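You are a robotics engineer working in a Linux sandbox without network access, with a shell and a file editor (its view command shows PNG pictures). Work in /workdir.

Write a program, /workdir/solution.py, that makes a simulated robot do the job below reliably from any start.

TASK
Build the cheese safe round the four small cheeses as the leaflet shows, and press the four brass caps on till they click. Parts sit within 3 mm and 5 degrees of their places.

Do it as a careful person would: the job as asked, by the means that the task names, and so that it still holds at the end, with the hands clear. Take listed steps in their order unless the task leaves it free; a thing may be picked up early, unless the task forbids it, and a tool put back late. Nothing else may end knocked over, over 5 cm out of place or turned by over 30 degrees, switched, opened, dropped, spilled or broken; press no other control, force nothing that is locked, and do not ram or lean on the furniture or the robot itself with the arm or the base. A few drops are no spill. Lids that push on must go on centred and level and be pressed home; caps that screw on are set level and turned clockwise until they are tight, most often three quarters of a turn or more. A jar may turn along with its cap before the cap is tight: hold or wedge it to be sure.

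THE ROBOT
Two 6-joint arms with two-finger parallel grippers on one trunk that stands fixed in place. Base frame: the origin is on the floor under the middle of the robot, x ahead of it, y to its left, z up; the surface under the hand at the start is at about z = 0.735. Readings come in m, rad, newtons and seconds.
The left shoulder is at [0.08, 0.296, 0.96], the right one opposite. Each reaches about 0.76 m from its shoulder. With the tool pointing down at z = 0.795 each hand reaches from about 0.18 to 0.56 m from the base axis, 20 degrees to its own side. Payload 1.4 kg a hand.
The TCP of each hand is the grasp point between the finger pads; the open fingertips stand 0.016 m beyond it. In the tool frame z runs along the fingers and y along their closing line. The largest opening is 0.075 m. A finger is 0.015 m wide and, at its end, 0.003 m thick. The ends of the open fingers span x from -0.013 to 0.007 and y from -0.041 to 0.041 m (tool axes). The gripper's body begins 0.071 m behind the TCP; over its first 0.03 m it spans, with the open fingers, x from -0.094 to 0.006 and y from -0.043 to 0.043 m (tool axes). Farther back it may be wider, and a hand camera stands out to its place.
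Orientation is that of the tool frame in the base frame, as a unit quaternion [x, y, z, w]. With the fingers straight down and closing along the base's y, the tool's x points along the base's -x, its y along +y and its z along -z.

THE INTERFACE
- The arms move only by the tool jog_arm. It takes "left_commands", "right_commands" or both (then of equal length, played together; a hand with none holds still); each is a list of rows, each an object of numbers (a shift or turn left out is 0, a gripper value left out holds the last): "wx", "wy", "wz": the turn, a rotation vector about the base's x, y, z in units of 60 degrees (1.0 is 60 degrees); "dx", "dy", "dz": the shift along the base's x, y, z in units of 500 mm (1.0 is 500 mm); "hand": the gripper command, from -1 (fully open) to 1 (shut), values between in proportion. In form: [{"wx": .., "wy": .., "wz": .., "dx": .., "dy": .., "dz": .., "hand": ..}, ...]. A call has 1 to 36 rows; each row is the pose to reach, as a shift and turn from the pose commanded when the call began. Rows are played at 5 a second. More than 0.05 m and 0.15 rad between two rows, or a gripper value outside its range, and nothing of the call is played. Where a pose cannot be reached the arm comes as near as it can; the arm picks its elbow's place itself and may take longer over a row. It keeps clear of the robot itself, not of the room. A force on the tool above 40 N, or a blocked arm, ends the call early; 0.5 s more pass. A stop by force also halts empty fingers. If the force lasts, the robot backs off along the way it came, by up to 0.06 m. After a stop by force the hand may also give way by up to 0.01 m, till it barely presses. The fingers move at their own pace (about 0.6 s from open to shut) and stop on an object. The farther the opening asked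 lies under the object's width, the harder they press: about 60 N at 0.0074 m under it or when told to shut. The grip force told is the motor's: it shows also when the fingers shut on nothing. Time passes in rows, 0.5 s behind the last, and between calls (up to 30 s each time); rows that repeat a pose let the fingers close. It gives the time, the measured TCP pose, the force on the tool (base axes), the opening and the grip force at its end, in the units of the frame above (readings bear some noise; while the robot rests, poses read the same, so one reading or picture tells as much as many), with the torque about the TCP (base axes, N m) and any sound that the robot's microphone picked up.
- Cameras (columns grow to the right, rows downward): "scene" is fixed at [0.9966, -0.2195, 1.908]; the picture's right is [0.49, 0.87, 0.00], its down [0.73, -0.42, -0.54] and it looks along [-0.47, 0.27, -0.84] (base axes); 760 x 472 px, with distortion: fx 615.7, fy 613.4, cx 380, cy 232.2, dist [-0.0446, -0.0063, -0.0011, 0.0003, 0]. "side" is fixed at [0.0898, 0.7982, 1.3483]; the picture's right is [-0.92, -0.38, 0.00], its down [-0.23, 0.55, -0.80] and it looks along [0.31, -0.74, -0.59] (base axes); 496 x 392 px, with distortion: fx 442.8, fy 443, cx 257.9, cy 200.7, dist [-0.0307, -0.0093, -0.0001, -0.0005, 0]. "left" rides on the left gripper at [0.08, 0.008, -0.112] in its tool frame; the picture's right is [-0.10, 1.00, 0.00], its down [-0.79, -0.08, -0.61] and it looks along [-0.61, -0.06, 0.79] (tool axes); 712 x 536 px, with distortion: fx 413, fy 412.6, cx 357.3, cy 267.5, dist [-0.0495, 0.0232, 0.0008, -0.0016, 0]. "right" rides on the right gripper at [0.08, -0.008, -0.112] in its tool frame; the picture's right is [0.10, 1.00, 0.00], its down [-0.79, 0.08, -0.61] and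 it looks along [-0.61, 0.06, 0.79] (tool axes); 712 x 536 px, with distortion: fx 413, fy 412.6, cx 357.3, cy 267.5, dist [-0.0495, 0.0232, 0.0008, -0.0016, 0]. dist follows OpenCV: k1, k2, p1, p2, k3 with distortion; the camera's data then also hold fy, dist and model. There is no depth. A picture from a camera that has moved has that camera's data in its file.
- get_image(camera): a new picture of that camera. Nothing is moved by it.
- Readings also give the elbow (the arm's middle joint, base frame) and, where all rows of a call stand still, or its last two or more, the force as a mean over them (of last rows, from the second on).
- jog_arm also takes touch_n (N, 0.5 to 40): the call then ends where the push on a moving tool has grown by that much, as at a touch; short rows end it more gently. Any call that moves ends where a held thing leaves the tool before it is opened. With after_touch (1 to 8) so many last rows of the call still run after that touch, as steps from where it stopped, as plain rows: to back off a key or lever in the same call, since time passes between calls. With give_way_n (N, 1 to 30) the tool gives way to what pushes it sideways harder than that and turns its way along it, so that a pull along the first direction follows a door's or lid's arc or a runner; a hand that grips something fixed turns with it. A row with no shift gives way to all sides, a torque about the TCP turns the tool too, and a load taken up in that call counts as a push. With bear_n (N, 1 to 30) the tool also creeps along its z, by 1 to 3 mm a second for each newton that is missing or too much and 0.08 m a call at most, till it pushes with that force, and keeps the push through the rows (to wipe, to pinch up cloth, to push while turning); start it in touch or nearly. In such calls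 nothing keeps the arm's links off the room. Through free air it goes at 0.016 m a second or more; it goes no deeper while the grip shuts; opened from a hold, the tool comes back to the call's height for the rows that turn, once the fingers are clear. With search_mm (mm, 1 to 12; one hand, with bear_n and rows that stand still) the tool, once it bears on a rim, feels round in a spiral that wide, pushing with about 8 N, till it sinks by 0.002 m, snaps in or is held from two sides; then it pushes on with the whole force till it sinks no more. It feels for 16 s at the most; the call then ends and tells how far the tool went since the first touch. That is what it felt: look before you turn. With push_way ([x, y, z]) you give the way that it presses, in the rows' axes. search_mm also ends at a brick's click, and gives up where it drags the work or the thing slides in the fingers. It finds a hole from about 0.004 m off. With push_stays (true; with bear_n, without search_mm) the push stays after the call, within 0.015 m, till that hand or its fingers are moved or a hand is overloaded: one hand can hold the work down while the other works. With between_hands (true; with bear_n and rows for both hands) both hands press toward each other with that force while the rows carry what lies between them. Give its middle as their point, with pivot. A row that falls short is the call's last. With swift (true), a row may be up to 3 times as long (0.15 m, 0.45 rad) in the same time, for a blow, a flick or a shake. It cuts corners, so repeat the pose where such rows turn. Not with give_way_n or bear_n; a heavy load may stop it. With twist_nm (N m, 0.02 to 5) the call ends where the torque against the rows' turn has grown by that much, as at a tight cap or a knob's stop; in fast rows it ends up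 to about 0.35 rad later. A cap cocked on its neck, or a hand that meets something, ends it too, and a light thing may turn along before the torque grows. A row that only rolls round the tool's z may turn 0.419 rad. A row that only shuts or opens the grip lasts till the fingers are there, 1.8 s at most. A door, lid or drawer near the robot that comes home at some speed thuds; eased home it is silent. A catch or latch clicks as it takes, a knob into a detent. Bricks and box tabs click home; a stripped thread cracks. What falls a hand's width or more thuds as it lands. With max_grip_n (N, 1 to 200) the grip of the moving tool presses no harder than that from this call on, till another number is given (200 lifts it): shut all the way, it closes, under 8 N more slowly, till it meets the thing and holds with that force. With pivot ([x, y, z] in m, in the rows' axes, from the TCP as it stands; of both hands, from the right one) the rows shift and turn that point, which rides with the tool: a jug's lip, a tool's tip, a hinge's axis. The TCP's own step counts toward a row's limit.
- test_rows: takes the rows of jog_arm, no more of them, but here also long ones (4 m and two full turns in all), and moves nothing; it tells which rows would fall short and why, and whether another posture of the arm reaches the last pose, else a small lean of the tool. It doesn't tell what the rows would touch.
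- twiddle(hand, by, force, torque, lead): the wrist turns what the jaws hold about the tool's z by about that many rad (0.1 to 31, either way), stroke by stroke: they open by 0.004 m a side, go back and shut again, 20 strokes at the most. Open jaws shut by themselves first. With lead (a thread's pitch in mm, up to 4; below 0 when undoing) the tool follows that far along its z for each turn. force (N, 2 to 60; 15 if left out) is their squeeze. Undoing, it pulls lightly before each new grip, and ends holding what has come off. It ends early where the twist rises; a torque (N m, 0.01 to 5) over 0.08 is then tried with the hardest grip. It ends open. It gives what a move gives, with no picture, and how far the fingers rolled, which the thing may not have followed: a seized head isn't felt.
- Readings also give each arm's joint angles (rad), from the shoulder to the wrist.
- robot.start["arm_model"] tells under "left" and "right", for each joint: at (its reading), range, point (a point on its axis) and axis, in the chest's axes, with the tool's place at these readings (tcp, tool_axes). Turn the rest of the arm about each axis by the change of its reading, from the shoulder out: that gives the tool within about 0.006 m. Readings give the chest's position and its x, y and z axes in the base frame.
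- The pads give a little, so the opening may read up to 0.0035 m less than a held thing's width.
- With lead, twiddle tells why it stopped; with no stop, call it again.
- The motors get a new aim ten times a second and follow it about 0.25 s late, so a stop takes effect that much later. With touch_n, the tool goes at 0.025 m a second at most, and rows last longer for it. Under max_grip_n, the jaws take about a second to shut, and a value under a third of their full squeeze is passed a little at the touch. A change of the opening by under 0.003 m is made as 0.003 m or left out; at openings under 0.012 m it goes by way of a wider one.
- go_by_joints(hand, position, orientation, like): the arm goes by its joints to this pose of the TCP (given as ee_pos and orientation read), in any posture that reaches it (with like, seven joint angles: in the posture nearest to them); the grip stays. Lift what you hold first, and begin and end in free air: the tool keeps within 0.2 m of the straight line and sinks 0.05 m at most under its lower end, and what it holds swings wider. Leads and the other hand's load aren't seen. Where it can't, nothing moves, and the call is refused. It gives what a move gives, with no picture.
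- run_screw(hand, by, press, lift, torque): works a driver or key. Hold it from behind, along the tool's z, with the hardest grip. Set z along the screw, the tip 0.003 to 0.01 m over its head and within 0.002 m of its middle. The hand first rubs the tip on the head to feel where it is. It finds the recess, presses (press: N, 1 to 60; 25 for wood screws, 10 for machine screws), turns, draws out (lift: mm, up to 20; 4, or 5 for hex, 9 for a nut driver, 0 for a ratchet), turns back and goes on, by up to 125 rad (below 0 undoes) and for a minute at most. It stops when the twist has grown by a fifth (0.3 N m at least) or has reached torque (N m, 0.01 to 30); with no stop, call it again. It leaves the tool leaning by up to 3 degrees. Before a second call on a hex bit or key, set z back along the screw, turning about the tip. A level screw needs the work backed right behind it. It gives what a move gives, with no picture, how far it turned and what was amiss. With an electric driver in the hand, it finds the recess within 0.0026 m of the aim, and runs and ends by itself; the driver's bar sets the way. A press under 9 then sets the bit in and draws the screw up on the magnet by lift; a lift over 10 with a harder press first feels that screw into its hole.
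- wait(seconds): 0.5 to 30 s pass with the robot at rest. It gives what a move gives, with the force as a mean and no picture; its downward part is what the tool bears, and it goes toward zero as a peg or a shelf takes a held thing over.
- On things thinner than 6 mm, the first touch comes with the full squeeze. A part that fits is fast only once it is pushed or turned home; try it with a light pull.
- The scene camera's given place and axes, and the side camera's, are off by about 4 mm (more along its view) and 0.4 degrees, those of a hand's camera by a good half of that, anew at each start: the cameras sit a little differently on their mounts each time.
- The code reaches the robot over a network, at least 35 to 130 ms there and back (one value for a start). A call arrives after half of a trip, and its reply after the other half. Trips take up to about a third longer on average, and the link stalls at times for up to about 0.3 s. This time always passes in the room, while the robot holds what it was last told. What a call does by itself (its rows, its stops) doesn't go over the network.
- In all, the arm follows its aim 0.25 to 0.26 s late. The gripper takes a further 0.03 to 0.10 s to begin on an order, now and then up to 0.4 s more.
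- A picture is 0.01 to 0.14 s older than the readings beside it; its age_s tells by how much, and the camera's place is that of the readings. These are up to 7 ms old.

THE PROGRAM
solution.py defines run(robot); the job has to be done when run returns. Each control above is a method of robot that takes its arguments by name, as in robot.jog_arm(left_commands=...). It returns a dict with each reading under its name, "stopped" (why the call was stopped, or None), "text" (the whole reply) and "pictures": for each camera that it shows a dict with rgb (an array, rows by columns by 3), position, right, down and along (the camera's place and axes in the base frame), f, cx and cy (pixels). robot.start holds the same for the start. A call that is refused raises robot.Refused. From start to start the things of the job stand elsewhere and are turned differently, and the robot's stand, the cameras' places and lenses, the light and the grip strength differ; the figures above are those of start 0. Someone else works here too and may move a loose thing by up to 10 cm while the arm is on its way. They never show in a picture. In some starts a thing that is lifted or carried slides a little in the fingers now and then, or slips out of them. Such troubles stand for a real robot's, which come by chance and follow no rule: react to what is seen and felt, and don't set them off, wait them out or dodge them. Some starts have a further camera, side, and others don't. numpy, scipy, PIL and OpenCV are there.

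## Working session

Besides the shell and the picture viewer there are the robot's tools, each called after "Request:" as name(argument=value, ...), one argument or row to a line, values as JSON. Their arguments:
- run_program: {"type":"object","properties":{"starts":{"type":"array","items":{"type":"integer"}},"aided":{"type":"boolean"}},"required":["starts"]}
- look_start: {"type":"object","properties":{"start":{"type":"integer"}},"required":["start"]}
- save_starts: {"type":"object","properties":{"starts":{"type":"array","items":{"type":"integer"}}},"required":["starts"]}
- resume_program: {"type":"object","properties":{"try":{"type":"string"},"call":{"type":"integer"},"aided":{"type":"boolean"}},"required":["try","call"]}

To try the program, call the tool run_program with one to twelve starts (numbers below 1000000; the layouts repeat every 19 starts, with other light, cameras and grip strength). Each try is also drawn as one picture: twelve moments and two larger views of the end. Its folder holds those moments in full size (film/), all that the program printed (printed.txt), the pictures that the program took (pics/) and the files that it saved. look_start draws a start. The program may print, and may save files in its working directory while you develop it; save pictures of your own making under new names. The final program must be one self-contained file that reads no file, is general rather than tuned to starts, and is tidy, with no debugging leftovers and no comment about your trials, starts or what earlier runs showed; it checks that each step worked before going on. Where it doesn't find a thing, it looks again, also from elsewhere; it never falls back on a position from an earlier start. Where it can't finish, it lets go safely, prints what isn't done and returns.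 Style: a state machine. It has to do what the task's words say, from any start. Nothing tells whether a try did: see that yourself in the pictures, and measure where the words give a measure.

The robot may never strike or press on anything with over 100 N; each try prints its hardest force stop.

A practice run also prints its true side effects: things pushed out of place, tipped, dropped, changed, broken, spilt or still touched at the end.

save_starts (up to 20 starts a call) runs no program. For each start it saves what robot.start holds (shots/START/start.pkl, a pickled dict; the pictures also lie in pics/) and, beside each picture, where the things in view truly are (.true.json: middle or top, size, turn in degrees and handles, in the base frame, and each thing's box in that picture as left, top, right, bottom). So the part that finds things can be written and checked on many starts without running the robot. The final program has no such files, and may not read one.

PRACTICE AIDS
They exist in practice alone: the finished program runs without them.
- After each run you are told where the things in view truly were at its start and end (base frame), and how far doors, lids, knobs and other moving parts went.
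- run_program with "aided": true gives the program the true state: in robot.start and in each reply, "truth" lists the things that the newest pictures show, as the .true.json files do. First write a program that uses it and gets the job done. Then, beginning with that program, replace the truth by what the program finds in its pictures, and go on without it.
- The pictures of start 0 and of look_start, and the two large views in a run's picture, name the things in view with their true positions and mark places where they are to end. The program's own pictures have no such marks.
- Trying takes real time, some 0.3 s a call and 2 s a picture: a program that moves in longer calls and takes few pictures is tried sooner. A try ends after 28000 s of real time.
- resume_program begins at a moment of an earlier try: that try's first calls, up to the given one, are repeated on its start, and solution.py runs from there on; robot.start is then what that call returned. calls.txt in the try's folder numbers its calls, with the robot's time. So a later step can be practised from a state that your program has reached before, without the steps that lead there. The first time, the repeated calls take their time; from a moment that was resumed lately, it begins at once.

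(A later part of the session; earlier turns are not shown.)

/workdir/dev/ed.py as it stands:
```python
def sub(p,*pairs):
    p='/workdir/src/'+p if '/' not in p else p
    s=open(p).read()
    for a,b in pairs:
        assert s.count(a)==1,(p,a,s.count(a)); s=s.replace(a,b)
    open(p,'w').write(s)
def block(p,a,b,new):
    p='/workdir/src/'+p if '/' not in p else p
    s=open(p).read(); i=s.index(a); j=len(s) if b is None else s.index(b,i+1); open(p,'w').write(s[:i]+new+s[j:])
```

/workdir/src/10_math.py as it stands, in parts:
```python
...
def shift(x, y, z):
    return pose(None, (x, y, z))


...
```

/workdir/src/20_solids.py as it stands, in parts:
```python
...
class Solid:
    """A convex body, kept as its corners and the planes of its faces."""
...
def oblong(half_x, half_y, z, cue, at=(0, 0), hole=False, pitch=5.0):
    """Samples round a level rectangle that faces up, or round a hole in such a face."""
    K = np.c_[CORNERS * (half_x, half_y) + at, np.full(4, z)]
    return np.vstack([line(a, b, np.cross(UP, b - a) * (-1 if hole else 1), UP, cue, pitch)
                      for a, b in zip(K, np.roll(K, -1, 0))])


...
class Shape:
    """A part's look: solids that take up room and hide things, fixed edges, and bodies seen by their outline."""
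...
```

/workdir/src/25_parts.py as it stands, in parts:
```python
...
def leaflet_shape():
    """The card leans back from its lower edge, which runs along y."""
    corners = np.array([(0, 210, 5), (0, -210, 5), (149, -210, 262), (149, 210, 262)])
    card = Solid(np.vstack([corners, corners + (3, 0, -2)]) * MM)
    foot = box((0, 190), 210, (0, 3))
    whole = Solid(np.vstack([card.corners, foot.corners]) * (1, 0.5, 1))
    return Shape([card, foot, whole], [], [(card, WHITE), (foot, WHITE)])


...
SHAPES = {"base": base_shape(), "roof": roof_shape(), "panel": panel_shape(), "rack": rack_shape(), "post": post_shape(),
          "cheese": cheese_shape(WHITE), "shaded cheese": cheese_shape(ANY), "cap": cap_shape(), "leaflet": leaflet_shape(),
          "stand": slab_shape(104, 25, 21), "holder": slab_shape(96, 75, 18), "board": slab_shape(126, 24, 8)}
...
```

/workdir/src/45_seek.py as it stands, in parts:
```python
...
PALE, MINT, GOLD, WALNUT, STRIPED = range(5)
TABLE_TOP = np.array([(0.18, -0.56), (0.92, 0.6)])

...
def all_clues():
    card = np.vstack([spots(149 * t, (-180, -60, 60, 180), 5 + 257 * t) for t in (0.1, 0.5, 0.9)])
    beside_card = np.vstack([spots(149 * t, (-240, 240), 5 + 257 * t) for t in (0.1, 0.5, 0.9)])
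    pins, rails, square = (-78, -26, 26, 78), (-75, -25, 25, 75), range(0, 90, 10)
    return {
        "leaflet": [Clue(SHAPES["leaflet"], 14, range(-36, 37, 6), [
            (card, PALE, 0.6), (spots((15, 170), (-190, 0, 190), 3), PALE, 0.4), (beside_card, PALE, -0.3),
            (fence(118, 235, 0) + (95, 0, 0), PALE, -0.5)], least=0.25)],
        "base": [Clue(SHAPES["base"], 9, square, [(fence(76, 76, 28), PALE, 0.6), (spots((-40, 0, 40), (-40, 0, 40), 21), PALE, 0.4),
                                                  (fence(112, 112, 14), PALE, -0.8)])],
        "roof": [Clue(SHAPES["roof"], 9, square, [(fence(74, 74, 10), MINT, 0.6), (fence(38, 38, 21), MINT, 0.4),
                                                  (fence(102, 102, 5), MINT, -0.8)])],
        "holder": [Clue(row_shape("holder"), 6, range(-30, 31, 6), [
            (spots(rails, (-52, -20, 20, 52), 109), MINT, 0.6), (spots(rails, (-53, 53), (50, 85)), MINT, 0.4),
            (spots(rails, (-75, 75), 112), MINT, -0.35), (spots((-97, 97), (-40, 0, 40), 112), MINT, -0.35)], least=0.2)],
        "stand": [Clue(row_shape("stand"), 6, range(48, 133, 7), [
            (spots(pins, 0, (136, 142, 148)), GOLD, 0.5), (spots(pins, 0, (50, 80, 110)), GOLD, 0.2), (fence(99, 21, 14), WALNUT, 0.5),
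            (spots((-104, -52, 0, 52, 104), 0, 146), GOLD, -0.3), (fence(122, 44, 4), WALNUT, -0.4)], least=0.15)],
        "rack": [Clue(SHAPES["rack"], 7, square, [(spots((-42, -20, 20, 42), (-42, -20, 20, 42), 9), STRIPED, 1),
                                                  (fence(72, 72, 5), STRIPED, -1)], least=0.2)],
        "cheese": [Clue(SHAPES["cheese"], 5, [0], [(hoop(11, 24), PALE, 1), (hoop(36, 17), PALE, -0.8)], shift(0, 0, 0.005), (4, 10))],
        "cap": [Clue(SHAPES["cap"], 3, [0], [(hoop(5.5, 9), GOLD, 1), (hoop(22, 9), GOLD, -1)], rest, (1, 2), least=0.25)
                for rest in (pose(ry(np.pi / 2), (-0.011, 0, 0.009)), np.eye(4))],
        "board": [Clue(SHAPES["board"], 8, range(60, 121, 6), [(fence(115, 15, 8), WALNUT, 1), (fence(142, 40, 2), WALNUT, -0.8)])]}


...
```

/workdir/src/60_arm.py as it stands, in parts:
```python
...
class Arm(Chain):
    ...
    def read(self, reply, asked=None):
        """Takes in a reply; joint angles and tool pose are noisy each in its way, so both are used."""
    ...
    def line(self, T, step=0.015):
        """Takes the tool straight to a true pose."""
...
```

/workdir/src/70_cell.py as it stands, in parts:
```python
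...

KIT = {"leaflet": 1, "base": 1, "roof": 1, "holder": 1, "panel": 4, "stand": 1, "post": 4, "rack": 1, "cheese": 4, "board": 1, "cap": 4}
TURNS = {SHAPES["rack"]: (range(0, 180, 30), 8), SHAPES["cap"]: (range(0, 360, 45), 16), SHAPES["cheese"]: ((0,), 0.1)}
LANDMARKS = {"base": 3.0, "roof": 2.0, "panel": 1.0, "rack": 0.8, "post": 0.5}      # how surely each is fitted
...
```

View /workdir/v/a.png

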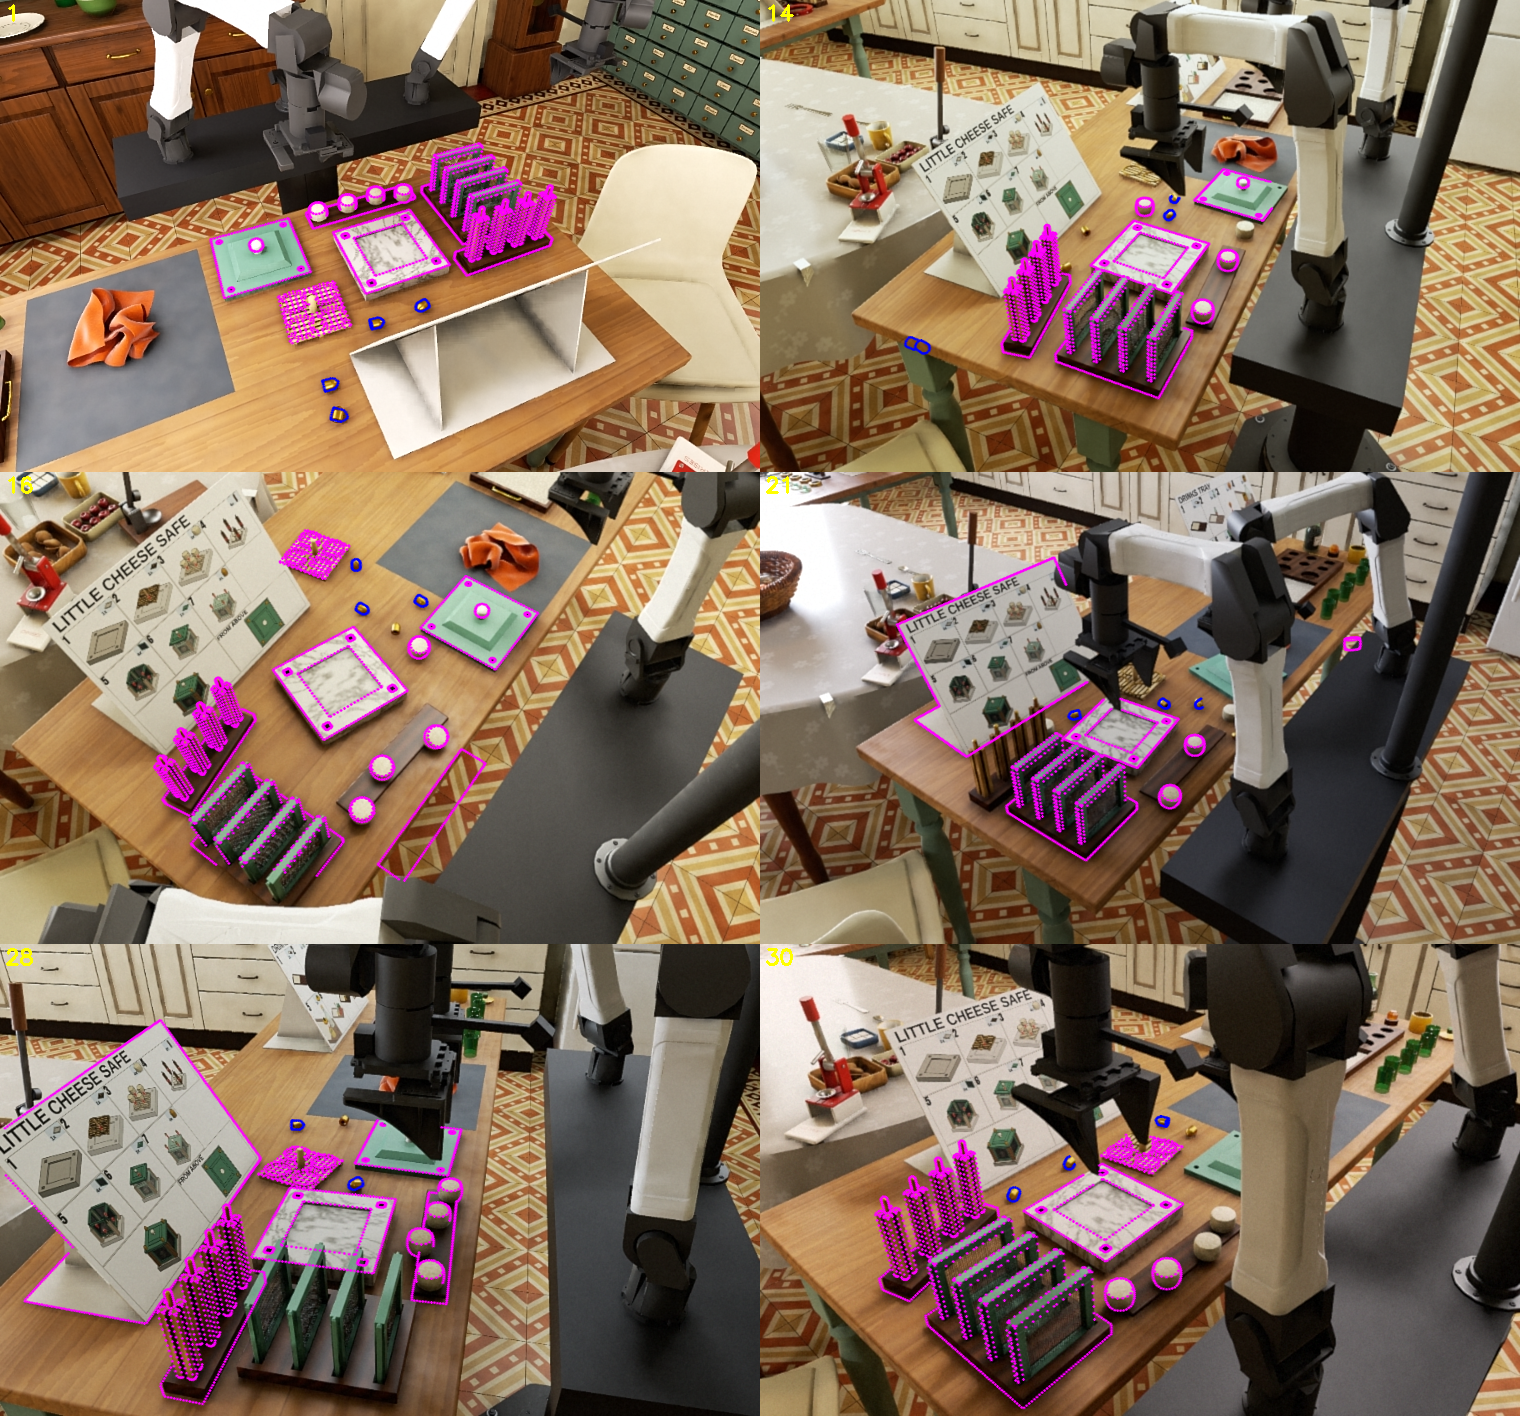

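```bash
cd /workdir; python3 - <<'EOF'
exec(open('dev/ed.py').read())
sub('25_parts.py',("""    whole = Solid(np.vstack([card.corners, foot.corners]) * (1, 0.5, 1))
    return Shape([card, foot, whole], [], [(card, WHITE), (foot, WHITE)])""","""    struts = Solid(np.vstack([card.corners, foot.corners]) * (1, 0.5, 1))
    edges = [line(corners[k], corners[(k + 1) % 4], corners.mean(0) - corners[k], (0, 0, 0), ANY, 14) for k in (1, 2, 3)]
    return Shape([card, foot, struts], edges + [oblong(95, 210, 3, WHITE, at=(95, 0), pitch=10)], rough=1.5)"""))
sub('70_cell.py',('''KIT = {"leaflet": 1, "base": 1, "roof": 1, "holder": 1, "panel": 4, "stand": 1, "post": 4, "rack": 1,''','''KIT = {"base": 1, "roof": 1, "holder": 1, "panel": 4, "stand": 1, "post": 4, "leaflet": 1, "rack": 1,'''),
('SHAPES["cheese"]: ((0,), 0.1)}','SHAPES["cheese"]: ((0,), 0.1),\n         SHAPES["leaflet"]: ((-4, 0, 4), 3)}'))
sub('45_seek.py',("(0.18, -0.56), (0.92, 0.6)","(0.205, -0.56), (0.88, 0.56)"),("shift(0, 0, 0.005), (4, 10))","shift(0, 0, 0.005), (4, 10), 0.45)"),("rest, (1, 2), least=0.25)","rest, (1, 2), 0.45)"))
EOF
export OMP_NUM_THREADS=1; (python3 dev/det.py $(seq 0 18) v > /tmp/a.txt 2>&1 & python3 dev/det.py $(seq 19 37) v > /tmp/b.txt 2>&1; wait); cat /tmp/a.txt /tmp/b.txt | grep -E "^[0-9]|seed leaflet" | awk '/^[0-9]/{print s, $0;c=0;s="";next}{c++; if(c<3){gsub(/.*leaflet/,"");sub(/\[[^]]*\]$/,"");s=s $0}}' | sed 's/MISS board x1//; s/MISS//g' | tr -d "'" | cut -c1-200
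```

```text
 [0.64 0.2 ] 0.76 0.92  [0.64 0.1 ] 0.58 0.58  0 4s [([0.63, 0.21], 3)] [cap e11 a93]
 [0.67 0.08] 0.54 0.29  [0.75 0.08] 0.54 0.47  1 4s [] [ leaflet x1, cap e4 a34]
 [0.7  0.14] 0.73 0.79  [0.77 0.17] 0.62 0.24  2 4s [([0.69, 0.14], -5)] [ rack x1,  cheese x1, cheese e327 a0, ]
 [0.74 0.07] 0.66 0.91  [0.71 0.11] 0.58 0.91  3 4s [([0.72, 0.09], -4)] []
 [0.64 0.13] 0.87 0.92  [0.65 0.06] 0.58 0.56  4 4s [([0.64, 0.13], 5)] []
 [0.68 0.08] 0.81 0.85  [0.74 0.11] 0.57 0.24  5 4s [([0.68, 0.09], -4)] []
 [0.81 0.01] 0.56 0.3  [0.7  0.01] 0.5 0.94  6 4s [([0.7, 0.03], 4)] []
 [0.74 0.07] 0.73 0.82  [0.71 0.11] 0.55 0.34  7 4s [([0.7, 0.08], 2)] [ cheese x1, cheese e124 a0, cap e1 a179]
 [0.77 0.04] 0.58 0.63  [0.81 0.08] 0.56 0.48  8 4s [([0.7, 0.07], 0)] []
 [0.68 0.14] 0.74 0.79  [0.77 0.13] 0.67 0.31  9 4s [([0.67, 0.13], 0)] [ cap x1, cap e10 a170]
 [0.67 0.06] 0.57 0.89  [ 0.68 -0.07] 0.57 0.55  10 4s [([0.67, 0.06], 0)] [ cheese x1, cheese e109 a0, , cap e21 a171]
 [0.71 0.01] 0.75 0.8  [0.71 0.07] 0.62 0.47  11 4s [([0.7, -0.0], 1)] [cap e4 a154]
 [0.65 0.13] 0.66 0.89  [ 0.84 -0.01] 0.65 0.25  12 4s [([0.63, 0.13], -1)] [ roof x1,  rack x1, cheese e73 a0,  cap x3]
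 [ 0.72 -0.07] 0.76 0.97  [ 0.79 -0.06] 0.61 0.37  13 4s [([0.73, -0.07], 5)] [cap e3 a90]
 [0.63 0.17] 0.66 0.68  [0.68 0.17] 0.59 0.29  14 4s [([0.63, 0.15], 0)] [ rack x1,  cheese x1, cheese e119 a0, , cap e300 a12]
 [ 0.75 -0.07] 0.59 0.89  [ 0.79 -0.15] 0.45 0.12  15 3s [([0.75, -0.07], -1)] []
 [0.71 0.  ] 0.68 0.76  [0.74 0.04] 0.65 0.29  16 4s [([0.69, 0.02], 0)] [ cap x1]
 [0.67 0.03] 0.61 0.8  [ 0.68 -0.13] 0.59 0.52  17 4s [([0.67, 0.04], 1)] []
 [0.68 0.06] 0.7 0.98  [0.74 0.07] 0.64 0.18  18 4s [([0.69, 0.05], -1)] [ stand x1,  post x4, , cap e11 a178]
 [0.64 0.21] 0.68 0.91  [0.72 0.21] 0.58 0.19  19 4s [([0.62, 0.2], 3)] [ roof x1,  cap x2, cap e141 a38]
 [0.7  0.06] 0.58 0.36  [0.71 0.13] 0.54 0.28  20 4s [([0.63, 0.09], -3)] []
 [0.88 0.03] 0.64 0.31  [0.7  0.14] 0.61 0.77  21 4s [([0.68, 0.15], -5)] [ roof x1,  rack x1,  cheese x1, cheese e336 a0, cheese e144 a0, ,  cap x1, cap e123 a104]
 [0.71 0.1 ] 0.69 0.9  [0.79 0.04] 0.57 0.45  22 4s [([0.71, 0.08], -4)] []
 [0.65 0.14] 0.82 0.84  [0.71 0.14] 0.58 0.22  23 4s [([0.65, 0.13], 5)] []
 [0.65 0.1 ] 0.58 0.99  [0.75 0.07] 0.56 0.42  24 4s [([0.68, 0.09], -3)] []
 [ 0.6  -0.36] 0.48 0.4  [ 0.72 -0.17] 0.39 0.58  25 5s [([0.72, -0.17], 4)] []
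 [0.71 0.07] 0.7 0.78  [ 0.68 -0.03] 0.59 0.36  26 4s [([0.69, 0.08], 2)] [ roof x1, cap e9 a178]
 [0.81 0.08] 0.67 0.3  [0.71 0.07] 0.63 0.97  27 4s [([0.7, 0.08], -1)] []
 [0.67 0.14] 0.74 0.79  [0.72 0.  ] 0.57 0.3  28 4s [([0.67, 0.13], 0)] [ cap x2, cap e13 a125]
 [0.67 0.06] 0.8 0.96  [0.74 0.06] 0.64 0.25  29 4s [([0.66, 0.05], 0)] [cap e6 a175]
 [ 0.74 -0.03] 0.51 0.83  [0.84 0.14] 0.5 0.09  30 4s [([0.7, -0.01], 1)] [ roof x1,  cheese x2, cheese e74 a0, cheese e142 a0]
 [0.65 0.17] 0.64 0.73  [0.64 0.11] 0.58 0.95  31 4s [([0.64, 0.13], -1)] []
 [ 0.71 -0.06] 0.72 0.76  [ 0.71 -0.11] 0.63 0.75  32 4s [([0.72, -0.07], 5)] [ cap x1, cap e3 a173]
 [ 0.74 -0.01] 0.63 0.31  [0.64 0.17] 0.63 0.86  33 4s [([0.65, 0.16], 0)] [ rack x1, , cap e8 a167]
 [ 0.75 -0.07] 0.71 0.87  [ 0.79 -0.13] 0.56 0.31  34 3s [([0.75, -0.07], -1)] [cap e9 a90]
 [0.7 0. ] 0.64 0.65  [0.78 0.  ] 0.6 0.26  35 4s [([0.69, 0.01], 1)] [ stand x1,  post x4, cheese e22 a0]
 [0.65 0.04] 0.79 0.81  [0.71 0.03] 0.64 0.38  36 4s [([0.65, 0.04], 1)] [cap e3 a164]
 [0.7  0.04] 0.71 0.94  [0.75 0.06] 0.58 0.26  37 4s [([0.69, 0.05], -1)] [ roof x1, ]
```

```bash
cd /workdir; wc -l src/* dev/*; cat src/00_head* src/10_math* src/20_solids*
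```

```text
     15 src/00_head.py
     99 src/10_math.py
    167 src/20_solids.py
    111 src/25_parts.py
     46 src/26_hand.py
     81 src/30_camera.py
    106 src/40_fit.py
     87 src/45_seek.py
    199 src/50_belief.py
    251 src/60_arm.py
    213 src/70_cell.py
     86 src/75_plan.py
    190 src/80_build.py
      0 dev/__pycache__
     55 dev/armfit.py
   8808 dev/basefits.pkl
     45 dev/batch.py
     14 dev/calib.py
    127 dev/calib_016.pkl
     29 dev/det.py
      9 dev/ed.py
     33 dev/fake.py
     40 dev/feas.py
      8 dev/finger.pkl
     66 dev/fingerfit.py
     45 dev/fit0.py
     22 dev/geom.py
     19 dev/kin_check.py
     12 dev/lg.sh
     75 dev/lib0.py
     16 dev/load.py
      9 dev/ortho.py
     43 dev/partfit.py
     10 dev/plot.py
     98 dev/rig.py
      9 dev/sheet.py
      9 dev/show.py
      5 dev/t.py
      3 dev/t2.py
     27 dev/t3.py
     17 dev/t4.py
     18 dev/tmpmodels.py
     18 dev/truth.py
     13 dev/zoom.py
  11353 total
"""Build the little cheese safe: rack, cheeses, posts, panels, roof and caps, in the leaflet's order."""
import functools
import itertools

import cv2
import numpy as np
from scipy.spatial import ConvexHull
from scipy.spatial.transform import Rotation

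MM = 0.001
DEG = np.pi / 180
UP = np.array([0.0, 0.0, 1.0])
SIDES = ("left", "right")
TABLE = 0.735


# ---------------------------------------------------------------- rigid motions
# A pose is a 4 x 4 matrix. A small change of one is six numbers: a shift, then a turn.

def unit(v):
    v = np.asarray(v, float)
    return v / (np.linalg.norm(v, axis=-1, keepdims=True) + 1e-12)


def rot(v):
    return cv2.Rodrigues(np.asarray(v, float))[0]


def rotvec(R):
    return Rotation.from_matrix(R).as_rotvec()


def turn_about(axis, angle):
    """The turn about the x, y or z axis; for many angles, many turns."""
    i, j = (axis + 1) % 3, (axis + 2) % 3
    R = np.zeros(np.shape(angle) + (3, 3))
    R[..., axis, axis], R[..., i, i], R[..., j, j] = 1, np.cos(angle), np.cos(angle)
    R[..., j, i], R[..., i, j] = np.sin(angle), -np.sin(angle)
    return R


rx, ry, rz = (functools.partial(turn_about, axis) for axis in range(3))


def pose(R=None, p=(0, 0, 0)):
    R, p = np.eye(3) if R is None else R, np.asarray(p, float)
    T = np.zeros(np.broadcast_shapes(R.shape[:-2], p.shape[:-1]) + (4, 4))
    T[..., :3, :3], T[..., :3, 3], T[..., 3, 3] = R, p, 1
    return T


def shift(x, y, z):
    return pose(None, (x, y, z))


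def moved(T, d):
    return pose(T[..., :3, :3], T[..., :3, 3] + d)


def inv(T):
    R = np.swapaxes(T[..., :3, :3], -1, -2)
    return pose(R, -(R @ T[..., :3, 3:])[..., 0])


def apply(T, P):
    return np.asarray(P) @ np.swapaxes(T[..., :3, :3], -1, -2) + (T[:3, 3] if T.ndim == 2 else T[..., None, :3, 3])


def step_pose(d):
    return pose(rot(d[3:]), d[:3])


def pose_step(T):
    return np.r_[T[:3, 3], rotvec(T[:3, :3])]


def between(A, B, share):
    """The pose that share of the straight way from A to B."""
    turn = rot(rotvec(B[:3, :3] @ A[:3, :3].T) * share)
    return pose(turn @ A[:3, :3], A[:3, 3] + (B[:3, 3] - A[:3, 3]) * share)


def apart(A, B):
    """Distance and angle between two poses."""
    d = pose_step(inv(A) @ B)
    return np.linalg.norm(d[:3]), np.linalg.norm(d[3:])


def adjoint(T):
    """Carries a small change from the axes of T into the axes that T is given in."""
    R, (x, y, z) = T[:3, :3], T[:3, 3]
    A = np.zeros((6, 6))
    A[:3, :3] = A[3:, 3:] = R
    A[:3, 3:] = np.array([[0, -z, y], [z, 0, -x], [-y, x, 0]]) @ R
    return A


def spread(shifts, turns):
    """Covariance of a pose from its standard deviations in mm and degrees."""
    return np.diag(np.r_[np.ones(3) * shifts * MM, np.ones(3) * turns * DEG] ** 2)


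def heading(v):
    return np.arctan2(v[..., 1], v[..., 0])


def wrap(a, period=2 * np.pi):
    return (a + period / 2) % period - period / 2


def lean(T):
    """Angle between the z axis of a pose and the vertical."""
    return np.arccos(np.clip(T[..., 2, 2], -1, 1))


# ---------------------------------------------------------------- solids and edges

class Solid:
    """A convex body, kept as its corners and the planes of its faces."""

    def __init__(self, corners):
        self.corners = np.asarray(corners, float)
        planes = np.unique(np.round(ConvexHull(self.corners).equations, 6), axis=0)
        self.normals, self.offsets = planes[:, :3], planes[:, 3]
        self.middle = (self.corners.min(0) + self.corners.max(0)) / 2
        self.radius = np.linalg.norm(self.corners - self.middle, axis=1).max()

    def gap(self, P):
        """How far points lie outside (never more than truly); negative inside."""
        return (P @ self.normals.T + self.offsets).max(-1)

    def hides(self, eye, P, margin):
        """Which points have this body, grown by margin, between them and the eye."""
        start = self.normals @ eye + self.offsets - margin
        rate = (P - eye) @ self.normals.T
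        t = -start / np.where(np.abs(rate) < 1e-12, 1e-12, rate)
        enter = np.where(rate < 0, t, 0).max(1)
        return enter < np.minimum(np.where(rate >= 0, t, 1).min(1), 1)


def box(x, y, z):
    """A block from three ranges in mm; a single number is a half width about zero."""
    ranges = [(-v, v) if np.isscalar(v) else v for v in (x, y, z)]
    return Solid(np.array(list(itertools.product(*ranges))) * MM)


def drum(*rings, at=(0, 0), sides=12):
    """A turned body from (radius, height) pairs in mm."""
    a = np.arange(sides) * 2 * np.pi / sides
    return Solid(np.array([(at[0] + r * np.cos(t), at[1] + r * np.sin(t), z) for r, z in rings for t in a]) * MM)


# An edge sample is one row: its place, the edge's direction, the way into the face that it bounds,
# that face's normal (zero for an outline that is seen from all round) and the cue that it shows in.
AT, ALONG, INWARD, FACING, CUE = slice(0, 3), slice(3, 6), slice(6, 9), slice(9, 12), 12
WHITE, GREEN, LIGHT, BRASS, DARK, ANY = range(6)


def samples(P, along, inward, facing, cue):
    P = np.atleast_2d(P)
    parts = [np.broadcast_to(v, P.shape) for v in (P, unit(along), unit(inward), facing)]
    return np.c_[np.hstack(parts), np.full(len(P), cue)]


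def line(a, b, inward, facing, cue, pitch=5.0):
    """Samples along a straight edge, given in mm."""
    a, b = np.array(a, float), np.array(b, float)
    length = np.linalg.norm(b - a)
    end = min(0.25, 2.0 / length)
    t = np.linspace(end, 1 - end, max(2, int(length / pitch)))[:, None]
    return samples((a + (b - a) * t) * MM, b - a, inward, facing, cue)


CORNERS = np.array([(1, 1), (-1, 1), (-1, -1), (1, -1)])


def oblong(half_x, half_y, z, cue, at=(0, 0), hole=False, pitch=5.0):
    """Samples round a level rectangle that faces up, or round a hole in such a face."""
    K = np.c_[CORNERS * (half_x, half_y) + at, np.full(4, z)]
    return np.vstack([line(a, b, np.cross(UP, b - a) * (-1 if hole else 1), UP, cue, pitch)
                      for a, b in zip(K, np.roll(K, -1, 0))])


def circle(radius, z, cue, at=(0, 0), hole=False, count=16, facing=UP):
    a = (np.arange(count) + 0.5) * 2 * np.pi / count
    out = np.c_[np.cos(a), np.sin(a), 0 * a]
    return samples((out * radius + (*at, z)) * MM, np.cross(UP, out), out if hole else -out, facing, cue)



def rim(solid, eye, cue, pitch=4.0):
    """Samples along the outline that a convex body shows to an eye."""
    view = unit(solid.middle - eye)
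    across = unit(np.cross(view, np.eye(3)[np.abs(view).argmin()]))
    rays = solid.corners - eye
    flat = rays @ np.c_[across, np.cross(view, across)] / np.maximum(rays @ view, 1e-3)[:, None]
    K = solid.corners[cv2.convexHull((flat * 1000).astype(np.float32), returnPoints=False).ravel()]
    sides = np.roll(K, -1, 0) - K
    ends = np.r_[0, np.cumsum(np.linalg.norm(sides, axis=1))]
    s = np.linspace(0, ends[-1], max(24, int(ends[-1] / (pitch * MM))), endpoint=False) + 0.7 * MM
    k = np.minimum(np.searchsorted(ends, s, side="right") - 1, len(K) - 1)
    P = K[k] + unit(sides[k]) * (s - ends[k])[:, None]
    return samples(P, sides[k], solid.middle - P, (0, 0, 0), cue)


class Shape:
    """A part's look: solids that take up room and hide things, fixed edges, and bodies seen by their outline."""

    def __init__(self, solids, edges=(), rims=(), rough=0.0):
        self.solids, self.rims, self.rough = solids, rims, rough * MM
        self.edges = np.vstack([np.zeros((0, 13)), *edges])
        corners = np.vstack([s.corners for s in solids])
        self.low, self.high = corners.min(0), corners.max(0)
        self.middle, self.radius = (self.low + self.high) / 2, np.linalg.norm(self.high - self.low) / 2

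    def hides(self, eye, P, margin):
        return np.any([s.hides(eye, P, margin) for s in self.solids], 0)

    def seen_from(self, eye):
        """The edges that an eye, given in the part's axes, could see if nothing else were there."""
        facing = self.edges[:, FACING]
        front = ((unit(eye - self.edges[:, AT]) * facing).sum(1) > 0.12) | ~facing.any(1)
        found = [self.edges[front]]
        for solid, cue in self.rims:
            E = rim(solid, eye, cue)
            behind = eye + (E[:, AT] - 0.5 * MM * E[:, INWARD] - eye) * 3
            twins = [s.hides(eye, behind, 0) for s, c in self.rims if c == cue and s is not solid]
            found.append(E[~np.any(twins, 0)] if twins else E)
        E = np.vstack(found)
        return E[~self.hides(eye, E[:, AT], -0.3 * MM)]

    def gap(self, P, far):
        """How far points lie outside; beyond far, a rough answer is enough."""
        gap = np.linalg.norm(np.maximum(np.maximum(self.low - P, P - self.high), 0), axis=-1)
        near = gap < far
        if near.any():
            exact = np.min([s.gap(P[near]) for s in self.solids], 0)
            gap[near] = np.where(gap[near] > 0, np.maximum(gap[near], exact), exact)
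        return gap

    def balls(self):
        """Points all over its surface, as balls of no size."""
        grids = [np.linspace(a, b, int((b - a) / 0.012) + 2) for a, b in zip(self.low, self.high)]
        P = np.array(list(itertools.product(*grids)))
        gap = self.gap(P, 1)
        P = np.vstack([P[(gap < 1e-4) & (gap > -0.006)]] + [s.corners[::1 + len(s.corners) // 24] for s in self.solids])
        return np.c_[P, np.zeros(len(P))]


def placed(T, balls):
    P = apply(T, balls[:, :3])
    return np.concatenate([P, np.broadcast_to(balls[:, 3:], P.shape[:-1] + (1,))], -1)


def clearance(balls, obstacles, far=0.04):
    """For each set of balls, the least gap to the (pose, shape) obstacles, told up to far."""
    P, radius = balls[..., :3], balls[..., 3]
    low, high = (P - radius[..., None]).min(1), (P + radius[..., None]).max(1)
    least = np.full(len(balls), far)
    for T, shape in obstacles:
        middle, half = apply(T, shape.middle), np.abs(T[:3, :3]) @ (shape.high - shape.low) / 2 + far
        near = np.all((low < middle + half) & (high > middle - half), 1)
        if near.any():
            gap = shape.gap(apply(inv(T), P[near]), far + radius[near]) - radius[near]
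            least[near] = np.minimum(least[near], gap.min(1))
    return least


def hidden(blockers, P, margin=1.5 * MM):
    """Which points, given in a camera's axes, lie behind a blocker; each comes with the camera's pose in its axes."""
    out = np.zeros(len(P), bool)
    rays, ranges = unit(P), np.linalg.norm(P, axis=1)
    for T, shape in blockers:
        middle = apply(inv(T), shape.middle)
        nearest = rays * np.clip(rays @ middle, 0, ranges)[:, None]
        near = ~out & (np.linalg.norm(nearest - middle, axis=1) < shape.radius + margin)
        if near.any():
            short = P[near] - rays[near] * 2.5 * margin
            out[near] = shape.hides(T[:3, 3], apply(T, short), margin if shape.hides(T[:3, 3], T[None, :3, 3], margin)[0] == 0 else 0)
    return outwc: dev/__pycache__: Is a directory
```

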